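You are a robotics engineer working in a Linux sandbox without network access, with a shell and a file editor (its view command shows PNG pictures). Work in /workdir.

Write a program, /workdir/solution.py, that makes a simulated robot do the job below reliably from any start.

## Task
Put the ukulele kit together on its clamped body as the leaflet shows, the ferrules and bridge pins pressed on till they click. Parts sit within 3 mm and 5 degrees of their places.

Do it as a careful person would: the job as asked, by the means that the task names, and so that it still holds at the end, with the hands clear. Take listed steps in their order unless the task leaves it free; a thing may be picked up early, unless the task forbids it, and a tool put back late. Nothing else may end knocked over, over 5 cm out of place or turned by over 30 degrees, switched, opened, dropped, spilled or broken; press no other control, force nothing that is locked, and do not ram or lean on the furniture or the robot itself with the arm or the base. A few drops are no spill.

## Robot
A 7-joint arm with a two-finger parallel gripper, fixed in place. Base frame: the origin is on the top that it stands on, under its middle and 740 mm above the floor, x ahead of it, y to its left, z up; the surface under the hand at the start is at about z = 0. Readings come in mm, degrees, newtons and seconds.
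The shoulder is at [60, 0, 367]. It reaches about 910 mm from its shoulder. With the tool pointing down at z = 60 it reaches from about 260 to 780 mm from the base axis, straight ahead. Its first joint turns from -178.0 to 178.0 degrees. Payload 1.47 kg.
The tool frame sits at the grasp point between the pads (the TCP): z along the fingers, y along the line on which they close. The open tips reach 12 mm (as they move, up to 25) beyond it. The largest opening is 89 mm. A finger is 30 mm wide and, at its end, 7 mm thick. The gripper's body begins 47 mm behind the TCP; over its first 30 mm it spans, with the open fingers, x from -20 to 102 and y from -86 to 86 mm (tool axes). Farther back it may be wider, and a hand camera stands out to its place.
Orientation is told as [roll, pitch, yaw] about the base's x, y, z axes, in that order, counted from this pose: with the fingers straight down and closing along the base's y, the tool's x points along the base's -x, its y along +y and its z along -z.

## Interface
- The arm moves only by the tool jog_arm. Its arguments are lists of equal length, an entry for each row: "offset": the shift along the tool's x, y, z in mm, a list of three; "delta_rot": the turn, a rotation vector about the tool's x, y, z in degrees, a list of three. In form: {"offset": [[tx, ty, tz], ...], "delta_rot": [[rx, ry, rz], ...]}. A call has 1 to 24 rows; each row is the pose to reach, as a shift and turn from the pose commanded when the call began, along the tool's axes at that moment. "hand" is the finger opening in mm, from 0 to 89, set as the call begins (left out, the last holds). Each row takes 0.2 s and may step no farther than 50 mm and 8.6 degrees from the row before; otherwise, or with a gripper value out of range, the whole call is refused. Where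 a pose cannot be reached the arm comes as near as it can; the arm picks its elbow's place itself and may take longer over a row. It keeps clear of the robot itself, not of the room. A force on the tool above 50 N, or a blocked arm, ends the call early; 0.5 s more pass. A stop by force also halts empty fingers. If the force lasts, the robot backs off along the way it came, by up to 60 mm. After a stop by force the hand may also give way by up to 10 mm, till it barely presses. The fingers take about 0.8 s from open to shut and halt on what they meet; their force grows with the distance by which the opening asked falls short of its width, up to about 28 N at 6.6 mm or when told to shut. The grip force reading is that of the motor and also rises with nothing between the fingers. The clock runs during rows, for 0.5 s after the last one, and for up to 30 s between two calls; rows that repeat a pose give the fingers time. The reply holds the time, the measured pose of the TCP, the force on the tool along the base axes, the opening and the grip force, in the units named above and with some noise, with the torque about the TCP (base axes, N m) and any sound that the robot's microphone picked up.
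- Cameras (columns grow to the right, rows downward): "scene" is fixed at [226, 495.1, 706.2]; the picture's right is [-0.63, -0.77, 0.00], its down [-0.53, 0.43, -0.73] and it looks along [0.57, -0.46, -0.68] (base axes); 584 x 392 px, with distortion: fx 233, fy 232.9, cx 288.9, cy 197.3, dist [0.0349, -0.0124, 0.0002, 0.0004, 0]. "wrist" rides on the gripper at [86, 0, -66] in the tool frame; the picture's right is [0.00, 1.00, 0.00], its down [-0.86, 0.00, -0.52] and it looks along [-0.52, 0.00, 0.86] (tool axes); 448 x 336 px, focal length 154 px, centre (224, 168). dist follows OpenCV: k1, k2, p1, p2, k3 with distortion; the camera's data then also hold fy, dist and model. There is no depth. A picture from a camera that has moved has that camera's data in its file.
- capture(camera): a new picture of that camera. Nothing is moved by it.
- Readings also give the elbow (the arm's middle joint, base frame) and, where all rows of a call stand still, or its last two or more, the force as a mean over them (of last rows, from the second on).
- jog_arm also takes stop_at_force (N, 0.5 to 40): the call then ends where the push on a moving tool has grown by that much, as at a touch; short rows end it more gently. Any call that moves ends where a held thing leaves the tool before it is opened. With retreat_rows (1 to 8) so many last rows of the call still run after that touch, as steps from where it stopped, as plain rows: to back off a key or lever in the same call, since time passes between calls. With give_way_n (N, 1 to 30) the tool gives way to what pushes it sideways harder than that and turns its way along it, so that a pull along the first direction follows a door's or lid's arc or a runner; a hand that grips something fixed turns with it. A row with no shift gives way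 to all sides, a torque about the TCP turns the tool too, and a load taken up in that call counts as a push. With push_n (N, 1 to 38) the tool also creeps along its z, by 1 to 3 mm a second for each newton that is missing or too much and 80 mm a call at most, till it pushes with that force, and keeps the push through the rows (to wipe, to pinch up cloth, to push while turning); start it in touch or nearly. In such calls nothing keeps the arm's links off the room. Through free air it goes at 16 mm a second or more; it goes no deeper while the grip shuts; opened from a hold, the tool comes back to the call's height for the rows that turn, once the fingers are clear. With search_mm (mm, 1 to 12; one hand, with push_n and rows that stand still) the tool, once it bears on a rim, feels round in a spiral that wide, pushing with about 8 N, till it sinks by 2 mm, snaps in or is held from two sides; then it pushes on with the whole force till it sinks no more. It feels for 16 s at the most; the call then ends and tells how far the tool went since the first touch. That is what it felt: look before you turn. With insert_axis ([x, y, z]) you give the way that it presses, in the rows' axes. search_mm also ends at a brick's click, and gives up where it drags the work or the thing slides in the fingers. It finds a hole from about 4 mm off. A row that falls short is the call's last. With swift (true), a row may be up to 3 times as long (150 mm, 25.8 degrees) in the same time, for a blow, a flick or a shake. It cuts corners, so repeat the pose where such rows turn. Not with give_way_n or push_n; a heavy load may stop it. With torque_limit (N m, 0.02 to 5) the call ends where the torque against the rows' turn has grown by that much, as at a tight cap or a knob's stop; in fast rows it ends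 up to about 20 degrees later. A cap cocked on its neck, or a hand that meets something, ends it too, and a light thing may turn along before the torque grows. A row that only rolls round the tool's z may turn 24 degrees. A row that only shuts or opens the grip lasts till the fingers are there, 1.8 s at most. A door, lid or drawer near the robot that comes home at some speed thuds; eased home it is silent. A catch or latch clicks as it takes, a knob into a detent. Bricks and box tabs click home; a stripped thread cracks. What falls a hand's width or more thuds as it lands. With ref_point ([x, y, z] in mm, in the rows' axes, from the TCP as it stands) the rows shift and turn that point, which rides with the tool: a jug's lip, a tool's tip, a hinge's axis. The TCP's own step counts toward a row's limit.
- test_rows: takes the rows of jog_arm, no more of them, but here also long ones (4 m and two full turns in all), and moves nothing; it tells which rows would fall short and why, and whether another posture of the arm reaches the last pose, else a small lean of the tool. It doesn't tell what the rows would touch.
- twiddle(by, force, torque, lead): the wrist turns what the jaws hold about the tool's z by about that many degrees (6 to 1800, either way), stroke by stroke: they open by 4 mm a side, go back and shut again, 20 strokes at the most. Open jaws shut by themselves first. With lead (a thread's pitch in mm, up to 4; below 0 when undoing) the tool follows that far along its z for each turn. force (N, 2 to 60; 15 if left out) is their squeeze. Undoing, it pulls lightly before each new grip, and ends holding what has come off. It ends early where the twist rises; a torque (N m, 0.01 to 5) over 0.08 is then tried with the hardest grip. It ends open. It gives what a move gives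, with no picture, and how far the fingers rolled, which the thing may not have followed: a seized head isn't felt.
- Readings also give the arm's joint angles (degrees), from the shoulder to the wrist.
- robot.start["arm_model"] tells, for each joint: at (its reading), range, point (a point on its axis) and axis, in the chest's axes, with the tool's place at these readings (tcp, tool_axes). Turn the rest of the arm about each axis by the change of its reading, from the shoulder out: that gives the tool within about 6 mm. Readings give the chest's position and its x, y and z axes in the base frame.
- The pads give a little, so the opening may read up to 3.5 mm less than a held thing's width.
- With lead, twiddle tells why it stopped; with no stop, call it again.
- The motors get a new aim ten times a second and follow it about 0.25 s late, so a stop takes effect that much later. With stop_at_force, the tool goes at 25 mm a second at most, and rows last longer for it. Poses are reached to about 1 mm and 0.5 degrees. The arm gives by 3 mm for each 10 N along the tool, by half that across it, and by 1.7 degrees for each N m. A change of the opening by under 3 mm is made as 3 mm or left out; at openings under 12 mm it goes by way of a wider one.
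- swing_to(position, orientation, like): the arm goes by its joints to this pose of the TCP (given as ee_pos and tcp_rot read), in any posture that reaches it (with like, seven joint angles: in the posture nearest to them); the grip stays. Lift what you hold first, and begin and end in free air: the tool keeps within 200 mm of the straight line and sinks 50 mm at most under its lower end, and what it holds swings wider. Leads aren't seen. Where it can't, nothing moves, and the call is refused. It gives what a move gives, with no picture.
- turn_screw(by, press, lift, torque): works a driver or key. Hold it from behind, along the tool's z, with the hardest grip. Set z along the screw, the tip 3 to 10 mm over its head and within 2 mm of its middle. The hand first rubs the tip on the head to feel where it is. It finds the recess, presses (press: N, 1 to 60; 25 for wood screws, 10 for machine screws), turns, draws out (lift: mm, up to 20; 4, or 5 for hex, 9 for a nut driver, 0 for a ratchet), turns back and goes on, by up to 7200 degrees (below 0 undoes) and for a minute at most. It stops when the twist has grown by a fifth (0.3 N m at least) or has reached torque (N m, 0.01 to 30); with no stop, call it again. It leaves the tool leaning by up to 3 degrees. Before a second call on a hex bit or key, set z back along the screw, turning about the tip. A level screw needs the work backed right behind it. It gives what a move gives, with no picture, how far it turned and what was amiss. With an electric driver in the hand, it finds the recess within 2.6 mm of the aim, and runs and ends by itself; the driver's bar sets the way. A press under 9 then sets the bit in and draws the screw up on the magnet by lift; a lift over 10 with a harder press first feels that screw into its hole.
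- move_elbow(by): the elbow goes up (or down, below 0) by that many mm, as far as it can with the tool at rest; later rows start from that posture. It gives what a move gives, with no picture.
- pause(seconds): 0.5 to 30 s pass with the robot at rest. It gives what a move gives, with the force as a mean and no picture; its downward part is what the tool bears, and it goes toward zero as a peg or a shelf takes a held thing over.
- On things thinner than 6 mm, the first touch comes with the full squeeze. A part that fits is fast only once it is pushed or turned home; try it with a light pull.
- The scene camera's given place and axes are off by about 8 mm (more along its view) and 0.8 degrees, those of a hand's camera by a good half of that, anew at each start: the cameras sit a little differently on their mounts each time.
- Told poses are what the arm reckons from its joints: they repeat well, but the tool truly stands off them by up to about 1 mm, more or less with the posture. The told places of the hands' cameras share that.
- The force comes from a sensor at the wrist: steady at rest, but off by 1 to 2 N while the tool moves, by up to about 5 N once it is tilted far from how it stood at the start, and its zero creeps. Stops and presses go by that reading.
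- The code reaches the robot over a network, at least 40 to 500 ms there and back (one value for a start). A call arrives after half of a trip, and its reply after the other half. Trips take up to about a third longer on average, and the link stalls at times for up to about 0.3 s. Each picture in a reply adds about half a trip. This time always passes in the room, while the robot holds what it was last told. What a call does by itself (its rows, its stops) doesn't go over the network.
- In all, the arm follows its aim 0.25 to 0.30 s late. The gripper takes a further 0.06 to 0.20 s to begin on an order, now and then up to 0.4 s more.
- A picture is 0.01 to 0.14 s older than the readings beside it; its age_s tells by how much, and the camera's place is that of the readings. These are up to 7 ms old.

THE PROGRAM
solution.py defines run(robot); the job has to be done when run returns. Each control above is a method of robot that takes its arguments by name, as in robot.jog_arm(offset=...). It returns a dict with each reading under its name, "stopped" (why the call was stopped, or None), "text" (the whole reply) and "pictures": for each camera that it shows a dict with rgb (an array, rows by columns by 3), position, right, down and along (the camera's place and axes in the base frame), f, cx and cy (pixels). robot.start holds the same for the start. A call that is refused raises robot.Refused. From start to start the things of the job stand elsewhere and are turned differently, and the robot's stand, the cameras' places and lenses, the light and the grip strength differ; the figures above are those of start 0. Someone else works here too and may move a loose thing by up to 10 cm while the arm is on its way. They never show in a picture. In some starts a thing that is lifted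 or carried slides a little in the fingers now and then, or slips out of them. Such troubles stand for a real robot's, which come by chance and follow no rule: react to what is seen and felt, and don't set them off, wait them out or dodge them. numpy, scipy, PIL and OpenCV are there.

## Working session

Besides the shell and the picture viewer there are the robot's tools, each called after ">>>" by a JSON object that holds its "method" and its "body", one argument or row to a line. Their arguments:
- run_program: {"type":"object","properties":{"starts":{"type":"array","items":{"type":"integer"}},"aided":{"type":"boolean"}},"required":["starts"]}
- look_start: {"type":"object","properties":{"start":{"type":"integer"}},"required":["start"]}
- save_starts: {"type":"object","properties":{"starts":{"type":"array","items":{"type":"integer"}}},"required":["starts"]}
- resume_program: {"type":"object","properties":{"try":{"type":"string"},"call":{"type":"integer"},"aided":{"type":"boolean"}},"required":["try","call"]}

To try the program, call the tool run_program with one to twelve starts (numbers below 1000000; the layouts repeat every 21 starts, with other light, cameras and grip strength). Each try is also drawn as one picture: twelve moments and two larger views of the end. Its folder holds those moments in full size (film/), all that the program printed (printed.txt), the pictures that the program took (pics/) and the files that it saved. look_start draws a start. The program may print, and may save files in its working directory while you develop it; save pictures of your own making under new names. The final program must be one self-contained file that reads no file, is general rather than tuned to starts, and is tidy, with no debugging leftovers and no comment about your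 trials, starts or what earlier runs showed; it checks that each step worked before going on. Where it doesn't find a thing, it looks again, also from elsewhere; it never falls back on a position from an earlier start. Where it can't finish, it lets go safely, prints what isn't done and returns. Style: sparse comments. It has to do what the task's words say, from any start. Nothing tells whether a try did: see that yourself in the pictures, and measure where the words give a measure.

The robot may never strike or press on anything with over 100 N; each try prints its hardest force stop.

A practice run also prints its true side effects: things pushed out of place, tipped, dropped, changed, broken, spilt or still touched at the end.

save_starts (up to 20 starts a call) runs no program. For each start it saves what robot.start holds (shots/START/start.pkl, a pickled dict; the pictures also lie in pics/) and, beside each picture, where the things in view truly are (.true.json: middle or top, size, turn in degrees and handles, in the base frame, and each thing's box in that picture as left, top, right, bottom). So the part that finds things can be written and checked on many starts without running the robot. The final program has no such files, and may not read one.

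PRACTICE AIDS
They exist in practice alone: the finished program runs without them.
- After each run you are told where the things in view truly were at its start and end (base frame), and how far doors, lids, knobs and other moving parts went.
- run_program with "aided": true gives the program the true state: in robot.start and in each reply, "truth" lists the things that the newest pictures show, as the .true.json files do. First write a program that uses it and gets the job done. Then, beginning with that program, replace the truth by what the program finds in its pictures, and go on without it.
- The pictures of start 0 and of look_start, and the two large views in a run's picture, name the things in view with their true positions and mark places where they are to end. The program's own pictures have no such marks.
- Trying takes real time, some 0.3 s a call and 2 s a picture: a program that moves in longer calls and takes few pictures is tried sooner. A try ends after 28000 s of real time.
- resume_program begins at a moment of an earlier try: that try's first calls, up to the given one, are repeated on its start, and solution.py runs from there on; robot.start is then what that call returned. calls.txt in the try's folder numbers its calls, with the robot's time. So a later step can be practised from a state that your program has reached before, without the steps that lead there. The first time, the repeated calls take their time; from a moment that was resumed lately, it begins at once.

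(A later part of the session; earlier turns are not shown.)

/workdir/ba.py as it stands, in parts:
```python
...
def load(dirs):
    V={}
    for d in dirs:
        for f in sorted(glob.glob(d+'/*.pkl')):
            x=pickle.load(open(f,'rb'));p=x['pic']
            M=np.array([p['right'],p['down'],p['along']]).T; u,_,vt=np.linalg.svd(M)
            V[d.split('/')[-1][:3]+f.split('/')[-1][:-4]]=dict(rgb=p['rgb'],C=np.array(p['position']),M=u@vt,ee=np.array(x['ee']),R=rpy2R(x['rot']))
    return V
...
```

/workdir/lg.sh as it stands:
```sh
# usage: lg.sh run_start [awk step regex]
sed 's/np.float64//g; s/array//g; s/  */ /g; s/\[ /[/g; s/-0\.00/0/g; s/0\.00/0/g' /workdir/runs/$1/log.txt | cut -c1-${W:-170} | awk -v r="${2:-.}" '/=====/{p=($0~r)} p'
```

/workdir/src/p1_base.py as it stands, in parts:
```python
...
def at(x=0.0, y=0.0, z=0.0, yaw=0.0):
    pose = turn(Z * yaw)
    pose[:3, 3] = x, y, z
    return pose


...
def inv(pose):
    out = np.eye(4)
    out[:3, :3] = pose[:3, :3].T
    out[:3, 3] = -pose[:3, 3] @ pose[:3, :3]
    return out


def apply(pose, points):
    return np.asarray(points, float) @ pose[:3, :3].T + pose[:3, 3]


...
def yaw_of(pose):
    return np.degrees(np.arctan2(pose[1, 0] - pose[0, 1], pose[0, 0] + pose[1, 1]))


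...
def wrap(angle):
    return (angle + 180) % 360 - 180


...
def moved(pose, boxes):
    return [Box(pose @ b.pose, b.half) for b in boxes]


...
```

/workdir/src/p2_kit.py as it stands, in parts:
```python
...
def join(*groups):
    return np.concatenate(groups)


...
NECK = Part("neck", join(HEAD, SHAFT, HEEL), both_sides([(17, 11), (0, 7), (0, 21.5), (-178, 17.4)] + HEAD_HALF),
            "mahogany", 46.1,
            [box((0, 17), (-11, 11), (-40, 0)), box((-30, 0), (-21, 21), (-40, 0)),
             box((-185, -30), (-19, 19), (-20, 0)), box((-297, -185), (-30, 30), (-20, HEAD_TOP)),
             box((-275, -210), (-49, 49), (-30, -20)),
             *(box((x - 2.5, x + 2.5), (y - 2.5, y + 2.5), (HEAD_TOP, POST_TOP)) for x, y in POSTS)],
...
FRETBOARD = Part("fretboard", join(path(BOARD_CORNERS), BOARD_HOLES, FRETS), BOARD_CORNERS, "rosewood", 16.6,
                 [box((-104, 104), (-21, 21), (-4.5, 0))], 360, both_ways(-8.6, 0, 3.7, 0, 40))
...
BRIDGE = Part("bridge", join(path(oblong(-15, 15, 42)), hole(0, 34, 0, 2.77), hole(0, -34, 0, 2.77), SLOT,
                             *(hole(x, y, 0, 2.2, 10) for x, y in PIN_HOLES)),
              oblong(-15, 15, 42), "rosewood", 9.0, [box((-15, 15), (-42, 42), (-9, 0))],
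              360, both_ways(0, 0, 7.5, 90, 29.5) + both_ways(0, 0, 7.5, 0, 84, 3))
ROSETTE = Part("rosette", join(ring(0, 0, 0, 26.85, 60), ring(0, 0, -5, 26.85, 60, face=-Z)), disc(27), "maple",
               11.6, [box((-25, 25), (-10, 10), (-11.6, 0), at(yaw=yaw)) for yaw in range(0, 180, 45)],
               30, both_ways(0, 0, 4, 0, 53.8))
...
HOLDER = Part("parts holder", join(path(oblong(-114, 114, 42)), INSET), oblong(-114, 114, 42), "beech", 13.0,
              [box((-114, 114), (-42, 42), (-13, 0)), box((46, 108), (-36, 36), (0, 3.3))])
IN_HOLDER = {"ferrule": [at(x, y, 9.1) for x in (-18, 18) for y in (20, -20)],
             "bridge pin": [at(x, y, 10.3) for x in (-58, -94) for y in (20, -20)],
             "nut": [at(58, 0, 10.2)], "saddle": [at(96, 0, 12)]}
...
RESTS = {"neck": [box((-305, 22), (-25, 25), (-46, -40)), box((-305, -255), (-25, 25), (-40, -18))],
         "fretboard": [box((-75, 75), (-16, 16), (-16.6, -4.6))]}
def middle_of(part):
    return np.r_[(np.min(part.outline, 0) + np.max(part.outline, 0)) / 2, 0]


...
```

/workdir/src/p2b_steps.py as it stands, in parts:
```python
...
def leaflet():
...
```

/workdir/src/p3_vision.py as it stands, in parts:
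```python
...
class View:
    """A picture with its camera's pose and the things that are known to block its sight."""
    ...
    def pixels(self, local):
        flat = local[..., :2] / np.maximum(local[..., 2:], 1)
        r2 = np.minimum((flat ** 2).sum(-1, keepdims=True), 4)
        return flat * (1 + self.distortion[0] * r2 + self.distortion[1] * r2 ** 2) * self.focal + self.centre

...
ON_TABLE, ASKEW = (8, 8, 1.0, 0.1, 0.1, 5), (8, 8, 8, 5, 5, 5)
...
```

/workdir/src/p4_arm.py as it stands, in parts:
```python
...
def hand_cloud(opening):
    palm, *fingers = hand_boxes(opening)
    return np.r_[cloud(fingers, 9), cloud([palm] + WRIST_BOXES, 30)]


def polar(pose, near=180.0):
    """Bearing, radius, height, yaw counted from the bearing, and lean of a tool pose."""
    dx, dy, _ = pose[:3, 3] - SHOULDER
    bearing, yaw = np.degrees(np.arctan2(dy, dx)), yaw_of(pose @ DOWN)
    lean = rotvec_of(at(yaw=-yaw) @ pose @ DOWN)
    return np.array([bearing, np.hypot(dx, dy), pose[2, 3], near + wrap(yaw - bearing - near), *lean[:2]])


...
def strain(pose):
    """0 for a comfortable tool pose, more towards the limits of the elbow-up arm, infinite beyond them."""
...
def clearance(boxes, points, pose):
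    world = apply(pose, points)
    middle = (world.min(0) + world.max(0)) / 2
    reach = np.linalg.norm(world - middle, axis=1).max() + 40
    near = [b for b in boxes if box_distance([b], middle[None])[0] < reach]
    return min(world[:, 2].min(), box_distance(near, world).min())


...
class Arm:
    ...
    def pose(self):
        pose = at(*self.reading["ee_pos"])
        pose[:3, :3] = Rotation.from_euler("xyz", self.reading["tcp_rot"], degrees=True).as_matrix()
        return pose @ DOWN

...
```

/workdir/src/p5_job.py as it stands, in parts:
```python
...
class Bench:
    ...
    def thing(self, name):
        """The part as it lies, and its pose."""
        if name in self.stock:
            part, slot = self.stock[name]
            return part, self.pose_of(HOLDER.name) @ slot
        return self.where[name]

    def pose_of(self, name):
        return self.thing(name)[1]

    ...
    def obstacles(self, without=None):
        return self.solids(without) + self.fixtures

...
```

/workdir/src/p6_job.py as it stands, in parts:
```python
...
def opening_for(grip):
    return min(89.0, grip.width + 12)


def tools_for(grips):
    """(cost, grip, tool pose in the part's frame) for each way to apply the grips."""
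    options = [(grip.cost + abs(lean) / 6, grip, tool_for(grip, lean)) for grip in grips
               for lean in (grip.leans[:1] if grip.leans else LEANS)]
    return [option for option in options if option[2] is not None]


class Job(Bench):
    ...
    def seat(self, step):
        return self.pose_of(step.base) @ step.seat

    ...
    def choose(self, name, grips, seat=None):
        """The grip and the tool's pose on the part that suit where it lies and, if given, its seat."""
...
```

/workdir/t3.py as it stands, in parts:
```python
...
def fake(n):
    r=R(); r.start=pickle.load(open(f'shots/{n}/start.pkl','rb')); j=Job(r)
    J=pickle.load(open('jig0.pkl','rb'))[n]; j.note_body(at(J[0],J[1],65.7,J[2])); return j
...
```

View /workdir/v/a.png

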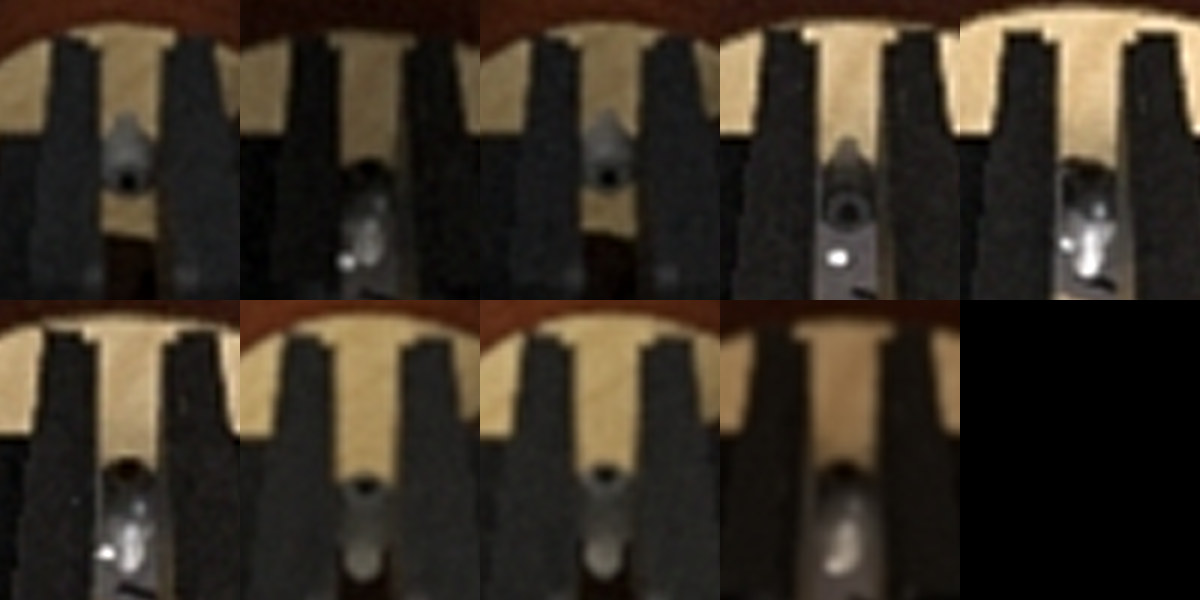

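```bash
cd /workdir; for s in 3 5 7 8; do echo "######## $s"; W=190 sh lg.sh 020_start$s 'saddle' | grep -v 'push\|sightings\|straighten\|short\|socket' | head -32; done
```

```text
######## 3
===== saddle 3138.6
choose 1.56 (0, 0, 5.3, 0, 53.8, -7, 0, None) 0 [-36.00 480 47.00 191.00 0 8.00] [-11.00 224.00 103.00 101.00 0 8.00]
source 1.0 460 [0.26 -0.14 0.11 0 0 -0.02] [372.46 -244.09 13.10]
item 0.95 102 0.9 [-0.21 0.22 -0.01 0.02 0 0.14]
at [0.17 0.29 0.21 -0.02 0 0.16] [-0.30 -0.70 0.80]
closed 53.8 27.9 [-0.30 -0.60 0.90]
DEV drop tumble [129.50 -340.60 94.20]
TROUBLE it slipped out of the fingers
make out [62.42 -364.59 4.00] 0.68 (False, False, ([58.15, -340, 3.02]), -2) [('bone saddle', [64.0, -340.0, 2.0], 177.0, 90)]
choose 0.21 (9.5, 0, 2.5, 0, 53.8, 12.5, 0, None) 0 [-87.00 342.00 26.00 264.00 0 0]
source 0.93 180 [-0.21 0.10 0.14 1.05 -13.51 -0.87] [57.95 -339.90 3.16]
at [0.05 0.32 1.01 -0.01 0.10 -0.27] [-0.20 -0.50 0.70]
floor 1.16 [-0.20 -0.30 1.10]
closed 0.0 9.4 [-0.20 0.20 10]
TROUBLE the fingers did not get hold of the saddle
make out [63.77 -316.24 4.00] 0.71 (False, False, ([58.32, -339.49, 3.01]), -2) [('bone saddle', [65.0, -339.0, 2.0], -2.0, 90)]
choose 2.21 (9.5, 0, 2.5, 0, 53.8, 12.5, 0, None) 0 [-87.00 341.00 26.00 264.00 0 0]
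source 0.98 180 [-0.21 0.41 -0.46 0.65 -15.69 -0.43] [58.13 -339.08 2.56]
at [0.07 0.33 0.54 -0.41 0.02 0.29] [-0.20 -0.60 0.80]
floor 1.21 [-0.40 -0.40 1.40]
closed 0.0 6.4 [0 0 11.20]
TROUBLE the fingers did not get hold of the saddle
######## 5
===== saddle 2704.4
choose 0.31 (0, 0, 5.3, 0, 53.8, -7, 0, None) 0 [-89.00 420 45.00 179.00 0 0] [-55.00 341.00 101.00 55.00 0 0]
source 1.0 513 [0.44 0.10 0.12 0 0 0.02] [68.66 -331.48 13.05]
item 0.97 102 1.0 [-0.35 0.10 0.04 -0.02 0.01 0.10]
at [-0.53 0.38 0.11 0 -0.10 -0.29] [-0.30 0 -0.30]
closed 53.9 27.8 [-0.40 -0.20 0.10]
DEV drop tumble [-42.30 -368.30 94.70]
TROUBLE it slipped out of the fingers
make out [-20.42 -414.58 4.00] 0.71 (False, False, ([-44.00, -406.78, 3.01]), 58) [('bone saddle', [-41.0, -402.0, 2.0], -176.0, 90)]
choose 0.05 (9.5, 0, 2.5, 180, 53.8, -12.5, 0, None) 0 [-103.00 399.00 26.00 162.00 0 0]
source 0.97 180 [0.20 -0.19 2.79 0.28 15.74 0.22] [-43.74 -406.71 5.80]
at [1.19 -0.76 -4.32 0.14 -0.24 -0.06] [-0.40 0.50 0]
TROUBLE the fingers met something on the way to the saddle
make out [-20.71 -413.79 4.00] 0.78 (False, False, ([-45.17, -406.46, 3.01]), 58) [('bone saddle', [-41.0, -402.0, 2.0], -176.0, 90)]
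choose 2.05 (9.5, 0, 2.5, 180, 53.8, -12.5, 0, None) 0 [-104.00 399.00 26.00 162.00 0 0]
source 0.95 180 [0.17 -1.13 3.09 0.74 14.16 0.31] [-44.12 -406.91 6.10]
at [1.73 -3.96 -5.14 0.61 -0.26 -0.49] [2.30 -1.00 3.20]
TROUBLE the fingers met something on the way to the saddle
######## 7
===== saddle 1735.6
choose 0.28 (0, 0, 5.3, 0, 53.8, -7, 0, None) 0 [-26.00 381.00 44.00 188.00 0 0] [14.00 226.00 101.00 76.00 0 0]
source 1.0 451 [0.04 0.23 0.56 0 0 0.03] [318.95 -137.71 13.17]
item 0.91 102 0.84 [-0.03 -0.10 -0.01 0.03 0.01 -0.26]
at [0.19 -0.22 -0.22 0 0.10 0.16] [-1.10 -0.10 0.30]
closed 53.9 27.8 [-1.20 0 0.40]
DEV drop tumble [129.30 557.60 94.80]
TROUBLE it slipped out of the fingers
make out [169.04 516.47 4.00] 0.74 (False, False, ([176.45, 540.23, 3.01]), 175) [('bone saddle', [171.0, 541.0, 2.0], 140.0, 90)]
choose 0.21 (9.5, 0, 2.5, 180, 53.8, -12.5, 0, None) 0 [80 550 26.00 95.00 0 0]
source 1.0 90 [1.08 0.14 2.69 1.09 17.48 1.00] [175.36 540.18 5.70]
at [1.79 -1.95 -6.49 0.82 -0.17 0.19] [-1.50 0.50 3.10]
TROUBLE the fingers met something on the way to the saddle
make out [171.65 564.54 4.00] 0.67 (False, False, ([164.55, 540.47, 3.02]), -5) [('bone saddle', [171.0, 541.0, 2.0], 140.0, 90)]
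choose 0.2 (9.5, 0, 2.5, 0, 53.8, 12.5, 0, None) 0 [77.00 553.00 26.00 98.00 0 0]
source 0.97 180 [0.11 0.49 0.36 -0.62 -14.54 0.31] [164.70 540.95 3.37]
at [0.63 0.18 0.57 -0.22 0.17 -0.42] [-0.80 -0.20 0.30]
floor 0.18 [-0.90 -0.30 0.90]
closed 0.0 22.4 [-0.90 -1.00 7.50]
TROUBLE the fingers did not get hold of the saddle
######## 8
===== saddle 1668.0
TROUBLE the saddle cannot be reached
TROUBLE the saddle cannot be reached
TROUBLE the saddle cannot be reached
```

```bash
cd /workdir; for s in 3 5 7 8; do echo "######## $s"; W=170 sh lg.sh 020_start$s 'ferrule [12]' | grep  'choose\|TROUBLE\|make out\|put down\|=====\|short\|DEV' | head -40; done
```

```text
######## 3
===== ferrule 1 164.4
choose 0.01 (0, 0, 6.8, 120, 13.2, 0, 0, None) 195 [-36.00 374.00 43.00 146.00 0 0] [58.00 452.00 89.00 152.00 0 0]
DEV drop tumble [130.10 -341.60 94.90]
TROUBLE it slipped out of the fingers
make out [100.82 -383.79 4.00] 0.55 (False, False, ([103.34, -379.69, 12.50]), -121) [('brass ferrule', [99.0, -383.0, 6.0], 148.0, 90)]
choose 4.91 (4.5, 0, 11.8, 180, 13.2, -3, 0, (-16, 34)) 0 [-84.00 382.00 32.00 323.00 0 -16.00]
put down [-53.00 439.00 30 262.00 0 34.00] [338.58 -342.09 18.80]
make out [338.07 -341.54 4.00] 0.73 (True, False, ([335.97, -342.50, 8.99]), -8) [('brass ferrule', [336.0, -342.0, 5.0], 140.0, 0)]
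choose 0.01 (0, 0, 6.8, 120, 13.2, 0, 0, None) 165 [-51.00 440 31.00 148.00 0 0] [58.00 452.00 89.00 152.00 0 0]
 !! short ((3.1732215207709666), (0.457102956166833)) [31.4, 21.8, 25.8, 132.2, -18.6, 29.5, 41.9] [-0.10 -0.30 0.50]
TROUBLE the arm could not get there
put down [-51.00 442.00 26.00 170 0 0] [341.20 -341.06 8.41]
make out [341.20 -343.06 4.00] 0.72 (True, False, ([341.51, -341.28, 9.00]), 9) [('brass ferrule', [341.0, -341.0, 5.0], 162.0, 0)]
choose 0.01 (0, 0, 6.8, 150, 13.2, 0, 0, None) 150 [-50 442.00 31.00 179.00 0 0] [58.00 452.00 89.00 182.00 0 0]
===== ferrule 2 486.8
choose 0.01 (0, 0, 6.8, 90, 13.2, 0, 0, None) 195 [-41.00 384.00 43.00 122.00 0 0] [62.00 435.00 89.00 118.00 0 0]
 !! short ((3.3246192155682834), (0.31622772989362374)) [10.8, 36.6, -63.5, 160.3, 6.7, 2.9, 85.7] [0.20 -0.40 0.60]
DEV drop tumble [130.30 -341.70 95.10]
TROUBLE it slipped out of the fingers
make out [95.12 -375.70 4.00] 0.6 (False, False, ([91.72, -376.62, 12.50]), 37) [('brass ferrule', [95.0, -374.0, 6.0], 126.0, 90)]
choose 2.81 (4.5, 0, 11.8, 180, 13.2, -3, 0, (-16, 34)) 0 [-85.00 378.00 32.00 123.00 0 -16.00]
put down [-49.00 437.00 30 109.00 0 34.00] [340.98 -339.61 18.73]
make out [340.44 -337.11 4.00] 0.66 (True, False, ([341.79, -335.63, 8.99]), 6) [('brass ferrule', [341.0, -336.0, 5.0], -139.0, 0)]
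choose 0.01 (0, 0, 6.8, 120, 13.2, 0, 0, None) 150 [-50 438.00 31.00 146.00 0 0] [62.00 435.00 89.00 148.00 0 0]
######## 5
===== ferrule 1 168.2
choose 0.29 (0, 0, 6.8, 30, 13.2, 0, 0, None) 210 [-85.00 314.00 44.00 55.00 0 0] [-26.00 693.00 89.00 55.00 0 0]
DEV drop tumble [-42.60 -369.80 95.50]
TROUBLE it slipped out of the fingers
make out [-62.57 -383.67 4.00] 0.68 (False, False, ([-66.88, -387.27, 12.49]), 55) [('brass ferrule', [-64.0, -384.0, 6.0], 145.0, 90)]
choose 2.71 (4.5, 0, 11.8, 180, 13.2, -3, 0, (-16, 34)) 0 [-108.00 407.00 32.00 163.00 0 -16.00]
 !! short ((3.0733966812416487), (0.43219754546800093)) [-73.0, 2.1, 37.2, 158.4, -3.1, 19.6, 62.9] [0.10 0.20 -0.40]
put down [-21.00 500 29.00 111.00 0 34.00] [528.53 -188.50 19.38]
make out [528.53 -187.61 4.00] 0.69 (True, False, ([528.66, -185.84, 9.00]), -10) [('brass ferrule', [528.0, -186.0, 5.0], -158.0, 0)]
choose 0.29 (0, 0, 6.8, 270, 13.2, 0, 0, None) 195 [-22.00 504.00 31.00 296.00 0 0] [-26.00 693.00 89.00 295.00 0 0]
===== ferrule 2 418.2
choose 0.01 (0, 0, 6.8, 60, 13.2, 0, 0, None) 195 [-92.00 313.00 44.00 78.00 0 0] [-23.00 679.00 89.00 83.00 0 0]
DEV drop tumble [-42.40 -369.70 95.60]
TROUBLE it slipped out of the fingers
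make out [-92.35 -337.63 4.00] 0.53 None [('brass ferrule', [-92.0, -337.0, 6.0], -97.0, 90)]
make out [181.65 -315.63 12.84] 0.53 None []
make out [187.65 -335.63 12.84] 0.53 None []
make out [193.65 -349.63 12.84] 0.53 None []
TROUBLE the ferrule 2 was not found
make out [-92.35 -337.63 4.00] 0.55 (False, False, ([-88.22, -340.12, 12.50]), 168) [('brass ferrule', [-92.0, -337.0, 6.0], -97.0, 90)]
choose 2.92 (4.5, 0, 11.8, 180, 13.2, -3, 0, (-16, 34)) 0 [-114.00 371.00 32.00 281.00 0 -16.00]
put down [-21.00 500 30 111.00 0 34.00] [528.22 -188.51 19.22]
make out [526.23 -185.62 4.00] 0.7 (True, False, ([529.45, -184.78, 9.00]), 7) [('brass ferrule', [529.0, -184.0, 5.0], 159.0, 0)]
choose 0.01 (0, 0, 6.8, 210, 13.2, 0, 0, None) 180 [-21.00 505.00 31.00 238.00 0 0] [-23.00 679.00 89.00 233.00 0 0]
######## 7
===== ferrule 1 197.1
choose 0.58 (0, 0, 6.8, 210, 13.2, 0, 0, None) 195 [-25.00 272.00 43.00 232.00 0 0] [64.00 540 89.00 236.00 0 0]
TROUBLE it slipped out of the fingers
make out [387.10 28.38 4.00] 0.8 (True, False, ([389.41, 28.24, 9.00]), 0) [('brass ferrule', [390.0, 28.0, 5.0], -130.0, 0)]
TROUBLE the ferrule 1 cannot be reached
make out [387.41 30.24 4.00] 0.83 (True, False, ([389.75, 28.29, 9.00]), 2) [('brass ferrule', [390.0, 28.0, 5.0], -130.0, 0)]
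TROUBLE the ferrule 1 cannot be reached
===== ferrule 2 323.9
choose 0.44 (0, 0, 6.8, 120, 13.2, 0, 0, None) 195 [-33.00 280 44.00 150 0 0] [67.00 526.00 89.00 143.00 0 0]
TROUBLE it slipped out of the fingers
make out [403.19 101.95 4.00] 0.8 (True, False, ([403.81, 102.61, 9.00]), 2) [('brass ferrule', [404.0, 103.0, 5.0], -16.0, 0)]
choose 1.35 (0, 0, 6.8, 210, 13.2, 0, 0, None) 210 [16.00 358.00 32.00 226.00 0 -8.00] [67.00 525.00 91.00 233.00 0 -8.00]
######## 8
===== ferrule 1 239.0
choose 0.0 (0, 0, 6.8, 240, 13.2, 0, 0, None) 195 [-14.00 330 42.00 265.00 0 0] [64.00 541.00 89.00 266.00 0 0]
DEV drop tumble [129.30 377.60 94.30]
TROUBLE it slipped out of the fingers
make out [263.77 140.88 69.57] 0.53 None []
make out [261.77 144.88 69.57] 0.53 None []
make out [267.77 158.88 69.57] 0.53 None []
TROUBLE the ferrule 1 was not found
make out [263.77 152.88 69.57] 0.53 None []
make out [265.77 134.88 69.57] 0.53 None []
make out [285.77 166.88 69.57] 0.53 None []
make out [267.77 162.88 69.57] 0.53 None []
make out [263.77 148.88 69.57] 0.53 None []
TROUBLE the ferrule 1 was not found
===== ferrule 2 516.0
choose 0.01 (0, 0, 6.8, 150, 13.2, 0, 0, None) 180 [-21.00 339.00 43.00 167.00 0 0] [67.00 527.00 89.00 172.00 0 0]
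DEV drop tumble [129.20 378.40 94.00]
TROUBLE it slipped out of the fingers
make out [186.34 383.52 4.00] 0.55 (False, False, ([182.59, 381.01, 12.50]), 55) [('brass ferrule', [185.0, 385.0, 6.0], -33.0, 90)]
choose 5.44 (4.5, 0, 11.8, 180, 13.2, -3, 0, (-16, 34)) 0 [72.00 401.00 32.00 343.00 0 -16.00]
 !! short ((3.188421588771777), (0.33512648048307087)) [-40.3, 36.9, -6.6, 120.1, 52.5, 48.1, -150.9] [-1.00 -1.20 -0.30]
put down [-35.00 435.00 29.00 245.00 0 34.00] [428.20 -242.97 19.24]
make out [427.68 -244.43 4.00] 0.7 (True, False, ([425.84, -243.89, 9.00]), 2) [('brass ferrule', [426.0, -244.0, 5.0], 97.0, 0)]
choose 0.0 (0, 0, 6.8, 120, 13.2, 0, 0, None) 165 [-34.00 440 31.00 141.00 0 0] [67.00 527.00 89.00 142.00 0 0]
```

```bash
cd /workdir
cat t3.py; cat ed.py; cat shots/8/pics/*scene*.true.json | head -c 1500; ls shots/8/pics
```

```text
from ol import *
class R: pass
def fake(n):
    r=R(); r.start=pickle.load(open(f'shots/{n}/start.pkl','rb')); j=Job(r)
    J=pickle.load(open('jig0.pkl','rb'))[n]; j.note_body(at(J[0],J[1],65.7,J[2])); return j
if __name__=='__main__':
  j=fake(3)
  for run,n,p in (('019_start3','smallsaddle',SADDLE),('019_start3','smallbridgepin1',PIN),('019_start8','smallbridgepin2',PIN)):
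    d=kept(run,n,0); j.make_out('x',p,d['views'],d['place'])
  for run,n,p in [('016_start3',f'lieferrule{k}',FERRULE) for k in (1,2,3,4)]+[('016_start8',f'lieferrule{k}',FERRULE) for k in (1,2)]+[('016_start3','lienut',NUT),('016_start3','liesaddle',SADDLE)]:
    d=kept(run,n); print(d['truth']['centre'],d['truth']['tilt'],end=' '); j.make_out('x',p,d['views'][1:4] if len(d['views'])>2 else d['views'],np.r_[d['truth']['centre'][:2],4]+(1,1,0))
  print('false ones')
  for f in sorted(glob.glob('runs/019_start3/k*_smallbridgepin1.pkl'))[1:14]:
    k=sorted(glob.glob('runs/019_start3/k*_smallbridgepin1.pkl')).index(f); d=kept('019_start3','smallbridgepin1',k); j.make_out('x',PIN,d['views'],d['place'])
  for n,l in [*FALLEN.items(),('inv',UPSIDE_DOWN)]: print(n,[len(tools_for([g])) for g in l.grips])
def sub(f, a, b):
    f='/workdir/src/'+f+'.py'; s=open(f).read(); assert s.count(a)==1, (f, s.count(a), a); open(f,'w').write(s.replace(a,b))
def cut(f, a, b, new):
    f='/workdir/src/'+f+'.py'; s=open(f).read(); assert s.count(a)==1,(f,a,s.count(a)); i=s.index(a); j=s.index(b,i+1) if b else len(s); open(f,'w').write(s[:i]+new+s[j:])
{"time_s": 0.0, "things": [{"name": "ukulele neck", "centre": [395.0, 526.0, 31.0], "size": [314.0, 99.0, 49.0], "yaw": -92.0, "tilt": 0, "foot_top_z": [6.0, 55.0], "box": [241, 233, 367, 346]}, {"name": "fretboard", "centre": [127.0, 379.0, 15.0], "size": [209.0, 45.0, 5.0], "yaw": -94.0, "tilt": 0, "foot_top_z": [12.0, 17.0], "box": [282, 123, 357, 188]}, {"name": "bridge", "centre": [143.0, 561.0, 5.0], "size": [30.0, 84.0, 9.0], "yaw": -30.0, "tilt": 0, "foot_top_z": [0.0, 9.0], "box": [363, 188, 390, 226]}, {"name": "carved rosette", "centre": [230.0, 633.0, 6.0], "size": [54.0, 54.0, 12.0], "yaw": -124.0, "tilt": 0, "foot_top_z": [0.0, 12.0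], "box": [369, 242, 394, 267]}, {"name": "bone nut", "centre": [454.0, -109.0, 18.0], "size": [6.0, 35.0, 10.0], "yaw": -4.0, "tilt": 0, "foot_top_z": [13.0, 24.0], "box": [74, 131, 86, 143]}, {"name": "bone saddle", "centre": [492.0, -111.0, 19.0], "size": [3.0, 54.0, 12.0], "yaw": -4.0, "tilt": 0, "foot_top_z": [13.0, 25.0], "box": [59, 139, 76, 156]}, {"name": "brass ferrule", "centre": [380.0, -83.0, 18.0], "size": [14.0, 14.0, 9.0], "yaw": -94.0, "tilt": 0, "foot_top_z": [13.0, 22.0], "box": [108, 119, 114, 125]}, {"name": "brass ferrule", "centre": [377.0, -123.0, 18.0], "size": [14.0, 14.0, 9.0], "yaw": -94.0, "tilt": 0, "foot_top_z": [13.0, 22.0], "box": [97, 109, 104, 115]}, {"name": "brass ferrule", "centre": [415.0, -86.0, 18.0], "size": [14.0, 14.0, 9.0], "yaw": -94.0, "tilt": 0, "foot_top_z": [13.0, 22.0], "box": [95, 12000_scene.json
000_scene.png
000_scene.true.json
000_wrist.json
000_wrist.png
000_wrist.true.json
```

```bash
cd /workdir; cat > t5.py <<'E'
from t3 import *
import json,ol
NAMES={'ukulele neck':NECK,'fretboard':FRETBOARD,'bridge':BRIDGE,'carved rosette':ROSETTE}
def full(n):
    j=fake(n); T=json.load(open(f'shots/{n}/pics/000_scene.true.json'))['things']
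    for t in T:
        if t['name'] in NAMES:
            p=NAMES[t['name']]; j.where[p.name]=p,at(*t['centre'][:2],p.lies_at,t['yaw'])@at(*-middle_of(p))
        if t['name']=='bone nut': j.where[HOLDER.name]=HOLDER,at(*t['centre'][:2],13,t['yaw'])@at(-58)
    for name,boxes in RESTS.items(): j.fixtures=j.fixtures+moved(j.pose_of(name),boxes)
    steps=leaflet(); slots={name:iter(p) for name,p in IN_HOLDER.items()}
    j.stock={s.name:(s.part,next(slots[s.part.name])) for s in steps if s.part.name in slots}
    return j,steps
def one(n):
    out=[]; log=[]
    ol.note=lambda *a: log.append(a)
    try: j,steps=full(n)
    except Exception as e: return f'{n} {e!r}'
    for s in steps:
        c=j.choose(s.name,s.part.grips,j.seat(s))
        t='X' if not c else f'{log[-1][1]:.1f}'
        j.stock.pop(s.name,None); j.where[s.name]=s.part,j.seat(s)
        hand=hand_cloud(s.presses[0].width)
        if not any(strain(at(z=10)@j.seat(s)@tool)<np.inf and clearance(j.obstacles(),hand,at(z=10)@j.seat(s)@tool)>0.3 for _,_,tool in tools_for(s.presses)): t+='P'
        out.append(t)
    return f'{n:2d} '+' '.join(f'{t:>4}' for t in out)
if __name__=='__main__':
    from multiprocessing import Pool
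    print('\n'.join(Pool(8).map(one,[int(a) for a in sys.argv[1:]] or range(20))))
E
nproc; time python3 t5.py
```

```text
2multiprocessing.pool.RemoteTraceback: 
"""
Traceback (most recent call last):
  File "/workdir/t5.py", line 20, in one
    c=j.choose(s.name,s.part.grips,j.seat(s))
  File "<string>", line 1324, in choose
  File "<string>", line 1062, in thing
  File "<string>", line 1066, in pose_of
  File "<string>", line 1063, in thing
KeyError: 'parts holder'
"""

The above exception was the direct cause of the following exception:

Traceback (most recent call last):
  File "/workdir/t5.py", line 29, in <module>
    print('\n'.join(Pool(8).map(one,[int(a) for a in sys.argv[1:]] or range(20))))
                    ~~~~~~~~~~~^^^^^^^^^^^^^^^^^^^^^^^^^^^^^^^^^^^^^^^^^^^^^^^^^
KeyError: 'parts holder'

real	0m20.267s
user	0m38.912s
sys	0m0.247s
```

```bash
cd /workdir; python3 - <<'E'
import json
for n in range(20):
    T=[t for c in ('scene','wrist') for t in json.load(open(f'shots/{n}/pics/000_{c}.true.json'))['things']]
    names=[t['name'] for t in T]
    print(n,[k for k in ('ukulele neck','fretboard','bridge','carved rosette','bone nut','bone saddle','brass ferrule','bridge pin') if k not in names], end='; ')
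print(set(names))
E
```

```text
0 ['brass ferrule', 'bridge pin']; 1 ['brass ferrule', 'bridge pin']; 2 []; 3 ['bridge pin']; 4 ['bridge pin']; 5 ['bridge pin']; 6 []; 7 ['bridge pin']; 8 ['bridge pin']; 9 ['bone nut', 'bone saddle', 'brass ferrule', 'bridge pin']; 10 ['brass ferrule', 'bridge pin']; 11 ['brass ferrule']; 12 ['bridge pin']; 13 ['bridge pin']; 14 ['bridge pin']; 15 ['bridge pin']; 16 []; 17 ['bridge pin']; 18 ['bridge pin']; 19 ['bone nut', 'brass ferrule', 'bridge pin']; {'ukulele neck', 'bone saddle', 'parts holder', 'mug', 'bridge', 'fretboard', 'carved rosette'}
```

```bash
cd /workdir; python3 - <<'E'
s=open('t5.py').read()
s=s.replace("""T=json.load(open(f'shots/{n}/pics/000_scene.true.json'))['things']""","""T=[t for c in ('scene','wrist') for t in json.load(open(f'shots/{n}/pics/000_{c}.true.json'))['things']]""")
s=s.replace("""        if t['name']=='bone nut': j.where[HOLDER.name]=HOLDER,at(*t['centre'][:2],13,t['yaw'])@at(-58)
""","""        if t['name']=='parts holder':
            a=[at(*t['centre'][:2],13,t['yaw']+k) for k in (90,270)]
            j.where[HOLDER.name]=HOLDER,min(a,key=lambda p:abs(wrap(yaw_of(p)-yaw_of(j.body)-95)))
""").replace("Pool(8)","Pool(2)")
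open('t5.py','w').write(s)
E
time python3 t5.py
```

```text
multiprocessing.pool.RemoteTraceback: 
"""
Traceback (most recent call last):
  File "/workdir/t5.py", line 22, in one
    c=j.choose(s.name,s.part.grips,j.seat(s))
  File "<string>", line 1324, in choose
  File "<string>", line 1062, in thing
  File "<string>", line 1066, in pose_of
  File "<string>", line 1063, in thing
KeyError: 'parts holder'
"""

The above exception was the direct cause of the following exception:

Traceback (most recent call last):
  File "/workdir/t5.py", line 31, in <module>
    print('\n'.join(Pool(2).map(one,[int(a) for a in sys.argv[1:]] or range(20))))
                    ~~~~~~~~~~~^^^^^^^^^^^^^^^^^^^^^^^^^^^^^^^^^^^^^^^^^^^^^^^^^
KeyError: 'parts holder'

real	0m8.928s
user	0m15.476s
sys	0m0.060s
```

```bash
cd /workdir; python3 - <<'E'
import json,pickle
J=pickle.load(open('jig0.pkl','rb'))
for n in range(20):
    T={t['name']:t for c in ('scene','wrist') for t in json.load(open(f'shots/{n}/pics/000_{c}.true.json'))['things']}
    print(n,[round(x) for x in J[n][:3]],[(k[-6:],T[k]['centre'][:2],T[k]['yaw']) for k in ('parts holder','bone nut','bone saddle') if k in T])
E
```

```text
0 [316, -88, 226] [('holder', [194.0, -359.0], -149.0), ('ne nut', [224.0, -408.0], -59.0), ('saddle', [244.0, -441.0], -59.0)]
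1 [294, -70, 224] [('ne nut', [171.0, -396.0], -58.0), ('saddle', [191.0, -428.0], -58.0)]
2 [284, 146, 270] [('ne nut', [421.0, -79.0], 14.0), ('saddle', [458.0, -70.0], 14.0)]
3 [278, 26, 270] [('ne nut', [425.0, -268.0], -25.0), ('saddle', [459.0, -284.0], -25.0)]
4 [282, 154, 270] [('holder', [327.0, -149.0], -72.0), ('ne nut', [382.0, -131.0], 18.0), ('saddle', [419.0, -119.0], 18.0)]
5 [350, -288, 180] [('ne nut', [69.0, -389.0], -89.0), ('saddle', [70.0, -427.0], -89.0)]
6 [282, 156, 270] [('holder', [392.0, -112.0], -87.0), ('ne nut', [450.0, -109.0], 3.0), ('saddle', [488.0, -108.0], 3.0)]
7 [276, 154, 270] [('ne nut', [374.0, -156.0], -18.0), ('saddle', [411.0, -167.0], -18.0)]
8 [268, 146, 270] [('ne nut', [454.0, -109.0], -4.0), ('saddle', [492.0, -111.0], -4.0)]
9 [298, -114, 226] []
10 [302, -68, 224] [('ne nut', [197.0, -370.0], -41.0), ('saddle', [225.0, -395.0], -41.0)]
11 [324, -198, 134] [('holder', [222.0, 107.0], 133.0), ('ne nut', [180.0, 68.0], -137.0), ('saddle', [152.0, 42.0], -137.0)]
12 [290, -88, 226] [('holder', [76.0, -302.0], -125.0), ('ne nut', [124.0, -335.0], -35.0), ('saddle', [155.0, -356.0], -35.0)]
13 [280, -408, 270] [('ne nut', [294.0, -665.0], 9.0), ('saddle', [332.0, -659.0], 9.0)]
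14 [276, -340, 272] [('holder', [236.0, -656.0], -52.0), ('ne nut', [282.0, -621.0], 38.0), ('saddle', [312.0, -598.0], 38.0)]
15 [296, -108, 224] [('holder', [174.0, -326.0], -127.0), ('ne nut', [220.0, -361.0], -37.0), ('saddle', [251.0, -384.0], -37.0)]
16 [332, -290, 182] [('holder', [67.0, -380.0], -156.0), ('ne nut', [91.0, -433.0], -66.0), ('saddle', [106.0, -468.0], -66.0)]
17 [234, -158, 226] [('ne nut', [105.0, -429.0], -53.0), ('saddle', [128.0, -459.0], -53.0)]
18 [308, -102, 224] [('holder', [112.0, -333.0], -160.0), ('ne nut', [131.0, -388.0], -70.0), ('saddle', [144.0, -424.0], -70.0)]
19 [294, 36, 270] [('holder', [226.0, -251.0], -113.0), ('saddle', [315.0, -289.0], -23.0)]
```

```bash
cd /workdir; python3 - <<'E'
s=open('t5.py').read()
s=s.replace("""        if t['name']=='parts holder':
            a=[at(*t['centre'][:2],13,t['yaw']+k) for k in (90,270)]
            j.where[HOLDER.name]=HOLDER,min(a,key=lambda p:abs(wrap(yaw_of(p)-yaw_of(j.body)-95)))
""","""        if t['name']=='bone saddle': j.where[HOLDER.name]=HOLDER,at(*t['centre'][:2],13,t['yaw'])@at(-96)
    if HOLDER.name not in j.where: j.where[HOLDER.name]=HOLDER,at(150,-350,13,-45)
""")
open('t5.py','w').write(s)
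E
time python3 t5.py
```

```text
 0  0.6  0.0  0.0  0.0  0.0  0.8  0.4  0.1  0.1  0.0  0.0  0.4  0.3  0.3
 1  2.2  0.0  0.0  0.0  0.0  1.4  0.4  0.0  0.0  0.3  1.3  1.4  1.3  1.6
 2  1.4  0.2  0.0  0.0  0.0  0.0  0.4  0.0  0.0  0.9  0.5  1.4  1.4  2.6
 3  0.3  0.0  0.0  0.0  0.0  1.4  0.4  0.0  0.1  0.0  0.0  0.2  1.3  0.2
 4  1.4  0.5  0.0  0.0  0.0  0.0  0.4  0.0  0.1  1.0  0.4  1.4  1.3  0.4
 5  2.7  0.7  0.0  0.0  0.0  0.1  0.4  0.0  0.2  0.6  0.6  1.3  1.3  0.3
 6  1.6  0.0  0.0  0.0  0.0  0.0  0.4  0.0  0.1  0.4  0.1  1.4  1.3  1.6
 7  1.4  0.6  0.4  0.0  0.0  0.1  0.4  0.0  0.1  1.4  1.2  2.1  1.9  0.3
 8  2.0  0.0  0.0  0.0  0.0  0.1  0.5  0.0  1.4  0.4  1.3  1.4  1.3    X
 9  0.5  0.0  0.0  0.0  0.0  0.2  0.4  0.0  0.0  0.2  0.0  0.7  0.2  0.3
10  1.4  0.0  0.0  0.0  0.0  2.1  0.5  0.0  0.0  0.5  0.0  1.3  1.4  0.3
11  6.0  1.6  1.7  2.4  2.7  0.1  9.2    X  0.9 0.8P  0.9  0.2  0.2    X
12  0.9  0.5  0.0  0.1  0.0  0.1  0.4  0.0  0.1  1.1  0.4  1.4  1.4  0.3
13  0.1  0.0  1.5  0.0  1.5  1.4  1.9  2.5    X  0.0  1.4  0.0  1.4  3.1
14  0.1  0.0  2.1  0.0  1.8  1.9  0.5  2.5    X  0.0  1.4  1.3  2.3  0.3
15  1.3  0.0  0.0  0.0  0.0  0.0  0.4  0.0  0.0  0.4  0.0  1.0  1.3  2.4
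16  1.7  0.0  0.0  0.0  0.0  0.1  0.4  0.0  0.2  0.0  0.0  0.4  0.1  3.5
17  0.0  0.0  0.0  0.0  0.0  3.4  0.4  0.0  0.0  0.0  0.0  0.2  0.0  0.2
18  0.9  0.0  0.0  0.0  0.0  0.3  0.4  0.0  0.0  0.6  0.4  1.3  1.1  0.3
19  0.7  0.5  0.1  0.0  0.0  1.4  0.4  0.0  0.0  1.2  0.8  1.7  1.2  0.3
real	0m21.144s
user	0m39.979s
sys	0m0.111s
```

```bash
cd /workdir; cat > t2.py <<'E'
from t5 import *
def why(n,name):
    j,steps=full(n)
    for s in steps:
        if s.name==name: break
        j.stock.pop(s.name,None); j.where[s.name]=s.part,j.seat(s)
    boxes=j.obstacles(name); part,pose=j.thing(name); seat=j.seat(s)
    print(n,name)
    for cost,g,tool in tools_for(part.grips):
        hand=hand_cloud(opening_for(g)); row=[]
        if strain(seat@tool)==np.inf: continue
        for pl in [seat]+[pose@at(yaw=k) for k in range(0,360,max(part.symmetry,90))]:
            e=at(z=3)@pl@tool
            if strain(e)<np.inf: row.append((polar(e).round()[[1,3]].tolist(),round(strain(e),1),round(clearance(boxes,hand,e),1),round(clearance(boxes,hand[hand[:,2]<-30],e),1)))
        print(tuple(g)[3:6],round(polar(seat@tool)[5]),str(row).replace('np.float64',''))
why(8,'saddle'); why(11,'saddle'); why(13,'bridge')
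E
python3 t2.py | cut -c1-200
```

```text
8 saddle
(0, 53.8, -7) 0 [([215.0, 76.0], 0, (6.7), (55.3)), ([439.0, 191.0], 0, (-13.0), (-12.5))]
(0, 53.8, -7) 8 [([216.0, 75.0], 0, (8.5), (59.8)), ([436.0, 191.0], 0, (-12.9), (-10.8))]
(0, 53.8, -7) -24 [([213.0, 78.0], 0, (6.5), (51.5)), ([449.0, 190.0], 0, (-12.7), (-12.2))]
(180, 53.8, 7) 0 [([215.0, 256.0], 0, (6.7), (55.3)), ([453.0, 190.0], 0, (-13.0), (-12.5))]
(180, 53.8, 7) -8 [([216.0, 255.0], 0, (8.5), (63.2)), ([436.0, 11.0], 2.6, (-12.9), (-10.8)), ([456.0, 190.0], 0, (-12.6), (-12.4))]
(180, 53.8, 7) 24 [([213.0, 258.0], 1.1, (6.5), (51.5))]
(0, 53.8, 0) 8 [([213.0, 78.0], 0, (7.3), (58.2)), ([448.0, 190.0], 0, (-13.1), (-12.2))]
(0, 53.8, 0) 16 [([213.0, 78.0], 0.6, (6.6), (59.9)), ([449.0, 190.0], (1.1), (-12.7), (-12.1))]
(0, 53.8, 0) 24 [([213.0, 77.0], 1.7, (6.5), (62.2)), ([445.0, 190.0], (3.0), (-12.7), (-6.8))]
(0, 53.8, 0) -24 [([213.0, 78.0], 0, (6.5), (50.9)), ([447.0, 190.0], 0, (-12.8), (-12.3)), ([445.0, 10.0], (3.0), (-12.7), (-6.8))]
(0, 53.8, 0) 32 [([214.0, 76.0], 2.4, (6.3), (54.8))]
(0, 53.8, 0) -32 [([212.0, 78.0], 0, (6.3), (49.4)), ([450.0, 190.0], 0, (-12.8), (-12.1))]
(180, 53.8, 0) -8 [([213.0, 258.0], 0, (7.3), (58.2)), ([448.0, 10.0], 2.6, (-13.1), (-12.2)), ([444.0, 190.0], 0, (-12.9), (-12.2))]
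(180, 53.8, 0) -16 [([213.0, 258.0], 0, (6.6), (50.7)), ([449.0, 10.0], (1.6), (-12.7), (-12.1)), ([443.0, 190.0], 0, (-12.8), (-12.4))]
(180, 53.8, 0) 24 [([213.0, 258.0], 1.1, (6.5), (50.9)), ([445.0, 190.0], (3.0), (-12.7), (-6.8))]
(180, 53.8, 0) -24 [([213.0, 257.0], 0, (6.5), (34.5)), ([445.0, 10.0], (3.0), (-12.7), (-6.8)), ([447.0, 190.0], 0, (-12.8), (-12.3))]
(180, 53.8, 0) 32 [([212.0, 258.0], 2.3, (6.3), (49.4))]
(180, 53.8, 0) -32 [([214.0, 256.0], 0, (6.3), (17.9)), ([450.0, 190.0], 0, (-12.8), (-12.1))]
11 saddle
(0, 53.8, -7) 0 [([239.0, 347.0], 2.9, (6.7), (55.3))]
(180, 53.8, 7) 0 [([239.0, 167.0], 0, (6.7), (55.3))]
(180, 53.8, 7) -8 [([242.0, 167.0], 0, (8.5), (59.8))]
(0, 53.8, 0) 0 [([232.0, 347.0], 2.9, (6.7), (50.7))]
(180, 53.8, 0) 0 [([232.0, 167.0], 0, (6.7), (55.3))]
(180, 53.8, 0) -8 [([231.0, 167.0], 0, (7.3), (58.2))]
(180, 53.8, 0) -16 [([230.0, 167.0], 0, (6.6), (50.7))]
(180, 53.8, 0) -24 [([233.0, 167.0], 0, (6.5), (34.5)), ([102.0, 198.0], 0.4, (-9.9), (-9.9))]
(180, 53.8, 0) -32 [([236.0, 167.0], 0, (6.3), (17.9)), ([105.0, 198.0], 0, (-9.1), (-9.1))]
13 bridge
(90, 29.5, 0) 0 [([560.0, 247.0], 0, (5.7), (63.2))]
(90, 29.5, 0) 8 [([561.0, 247.0], 0, (5.7), (62.2))]
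(90, 29.5, 0) -8 [([560.0, 247.0], 0, (5.7), (127.9))]
(90, 29.5, 0) 16 [([561.0, 247.0], 0, (5.6), (60.1))]
(90, 29.5, 0) -16 [([559.0, 247.0], 0, (5.6), (57.8))]
(90, 29.5, 0) 24 [([559.0, 247.0], 0, (5.6), (56.9))]
(90, 29.5, 0) -24 [([561.0, 247.0], 0, (5.6), (46.9)), ([113.0, 253.0], (4.2), (-7.5), (-7.5))]
(90, 29.5, 0) 32 [([558.0, 247.0], 0, (5.5), (52.5))]
(90, 29.5, 0) -32 [([562.0, 246.0], 0, (5.5), (36.6)), ([114.0, 251.0], (0.6), (-6.6), (-6.6))]
(270, 29.5, 0) 0 [([560.0, 67.0], 0, (5.7), (63.2))]
(270, 29.5, 0) 8 [([560.0, 67.0], 0, (5.7), (62.2))]
(270, 29.5, 0) -8 [([561.0, 67.0], 0, (5.7), (127.9))]
(270, 29.5, 0) 16 [([559.0, 67.0], 0, (5.6), (60.1))]
(270, 29.5, 0) -16 [([561.0, 67.0], 0, (5.6), (57.8))]
(270, 29.5, 0) 24 [([561.0, 67.0], 0, (5.6), (56.9)), ([113.0, 73.0], (5.9), (-7.5), (-7.5))]
(270, 29.5, 0) -24 [([559.0, 67.0], 0, (5.6), (46.9))]
(270, 29.5, 0) 32 [([562.0, 66.0], 0.3, (5.5), (52.5)), ([114.0, 71.0], (2.9), (-6.6), (-6.6))]
(270, 29.5, 0) -32 [([558.0, 67.0], 0, (5.5), (36.6))]
(0, 84, 0) 0 [([560.0, 157.0], 0, (6.2), (55.0))]
(0, 84, 0) 8 [([563.0, 157.0], 0, (6.2), (54.1))]
(0, 84, 0) -8 [([558.0, 157.0], 0, (6.2), (54.1))]
(0, 84, 0) 16 [([565.0, 157.0], 0, (6.2), (52.2))]
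(0, 84, 0) -16 [([556.0, 157.0], 0, (6.2), (52.2)), ([108.0, 163.0], (4.4), (-6.2), (-6.2))]
(0, 84, 0) 24 [([562.0, 157.0], (0.1), (6.1), (49.4))]
(0, 84, 0) -24 [([558.0, 157.0], 0, (6.1), (46.8)), ([110.0, 164.0], (0.2), (-9.2), (-9.2))]
(0, 84, 0) 32 [([560.0, 157.0], (1.8), (6.0), (43.0))]
(0, 84, 0) -32 [([560.0, 157.0], 0, (6.0), (39.9)), ([112.0, 164.0], 0, (-10.2), (-10.2))]
(180, 84, 0) 0 [([560.0, 337.0], 2.0, (6.2), (55.0))]
(180, 84, 0) 8 [([558.0, 337.0], 2.3, (6.2), (54.1))]
(180, 84, 0) -8 [([563.0, 337.0], 1.4, (6.2), (49.4))]
(180, 84, 0) 16 [([556.0, 337.0], 2.5, (6.2), (52.2))]
(180, 84, 0) -16 [([565.0, 337.0], 0.4, (6.2), (34.3))]
(180, 84, 0) 24 [([558.0, 337.0], 2.6, (6.1), (49.4))]
(180, 84, 0) -24 [([562.0, 337.0], (0.1), (6.1), (18.6))]
(180, 84, 0) 32 [([560.0, 337.0], 2.6, (6.0), (43.0))]
(180, 84, 0) -32 [([560.0, 337.0], (1.8), (2.4), (2.4))]
```

```bash
cd /workdir; cat > t2.py <<'E'
from t3 import *
import json
for n in range(20):
    j=fake(n); T={t['name']:t for c in ('scene','wrist') for t in json.load(open(f'shots/{n}/pics/000_{c}.true.json'))['things']}
    print(n,[(k[-7:],apply(inv(j.body),t['centre']).round().tolist(),t['size'],round(wrap(t['yaw']-yaw_of(j.body)))) for k,t in T.items() if 'leaf' in k or 'mug' in k])
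ims=[]
for n in (11,13):
    j=fake(n); v=View(j.robot.start['pictures']['scene']); uv=v.pixels(apply(inv(v.pose),[(130,0,40)]))[0]
    im=v.rgb[:,:,::-1].astype(np.uint8); x,y=int(uv[0]),int(uv[1]); ims.append(cv2.resize(im[max(y-70,0):max(y-70,0)+140,x-80:x+80],None,fx=4,fy=4,interpolation=cv2.INTER_CUBIC))
cv2.imwrite('v/a.png',np.hstack(ims))
E
python3 t2.py
```

```text
0 [('mug', [457.0, 326.0, -18.0], [116.0, 78.0, 95.0], 89)]
1 [('leaflet', [-210.0, 339.0, 67.0], [420.0, 193.0, 265.0], 3)]
2 [('leaflet', [-163.0, 301.0, 67.0], [420.0, 193.0, 265.0], -4)]
3 [('leaflet', [-190.0, 307.0, 67.0], [420.0, 193.0, 265.0], 5)]
4 [('leaflet', [-32.0, 305.0, 67.0], [420.0, 193.0, 265.0], -8), ('mug', [444.0, 338.0, -18.0], [116.0, 78.0, 95.0], 90)]
5 []
6 [('leaflet', [-166.0, 289.0, 67.0], [420.0, 193.0, 265.0], -2)]
7 [('leaflet', [-44.0, 316.0, 67.0], [420.0, 193.0, 265.0], -2)]
8 []
9 [('leaflet', [-144.0, 304.0, 67.0], [420.0, 193.0, 265.0], -5)]
10 []
11 []
12 [('mug', [438.0, 345.0, -18.0], [116.0, 78.0, 95.0], 89)]
13 [('leaflet', [-138.0, 292.0, 67.0], [420.0, 193.0, 265.0], -4)]
14 []
15 [('leaflet', [-97.0, 288.0, 67.0], [420.0, 193.0, 265.0], 3)]
16 [('leaflet', [-173.0, 292.0, 67.0], [420.0, 193.0, 265.0], -1)]
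17 [('leaflet', [-55.0, 312.0, 67.0], [420.0, 193.0, 265.0], 4)]
18 [('leaflet', [-106.0, 295.0, 67.0], [420.0, 193.0, 265.0], -5)]
19 [('mug', [426.0, 326.0, -18.0], [116.0, 78.0, 95.0], 90)]
```

View /workdir/v/a.png

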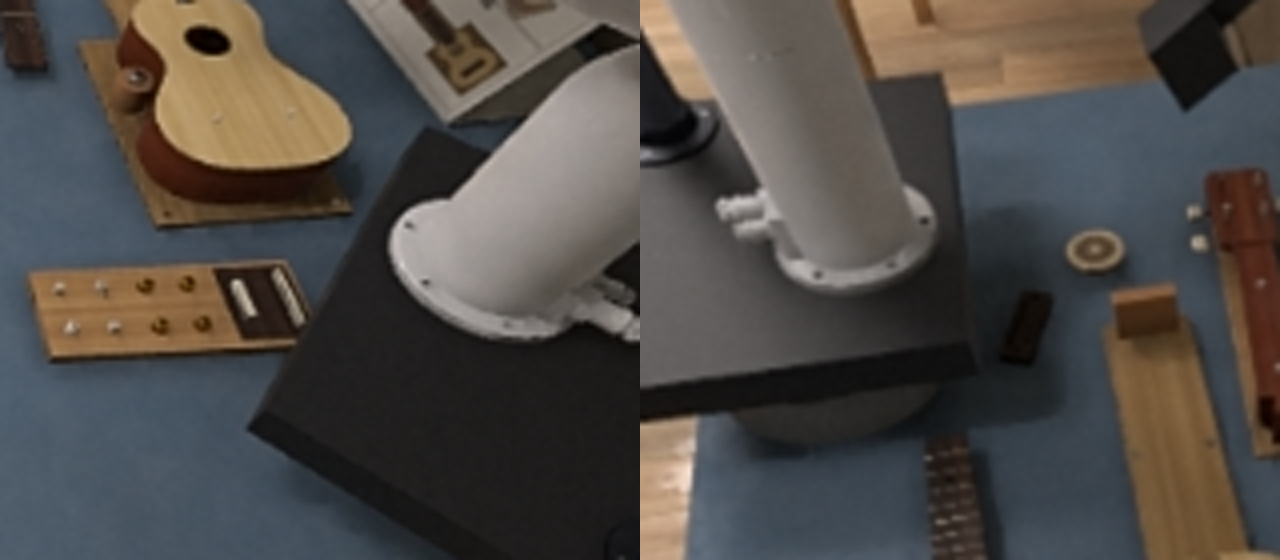

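```bash
cd /workdir; ls runs/020_start7/ | grep -v pkl; ls runs/020_start7/film | head -30; python3 -c "
import cv2,glob
for f in sorted(glob.glob('runs/020_start7/film/*'))[:3]: print(f,cv2.imread(f).shape if f.endswith(('png','jpg')) else '')"
```

```text
calls.txt
film
film.png
log.txt
pics
printed.txt
solution.py
00_0s.png
01_50s.png
02_118s.png
03_191s.png
04_304s.png
05_475s.png
06_652s.png
07_852s.png
08_1058s.png
09_1303s.png
10_1606s.png
11_1930s.png
runs/020_start7/film/00_0s.png (400, 640, 3)
runs/020_start7/film/01_50s.png (400, 640, 3)
runs/020_start7/film/02_118s.png (400, 640, 3)
```

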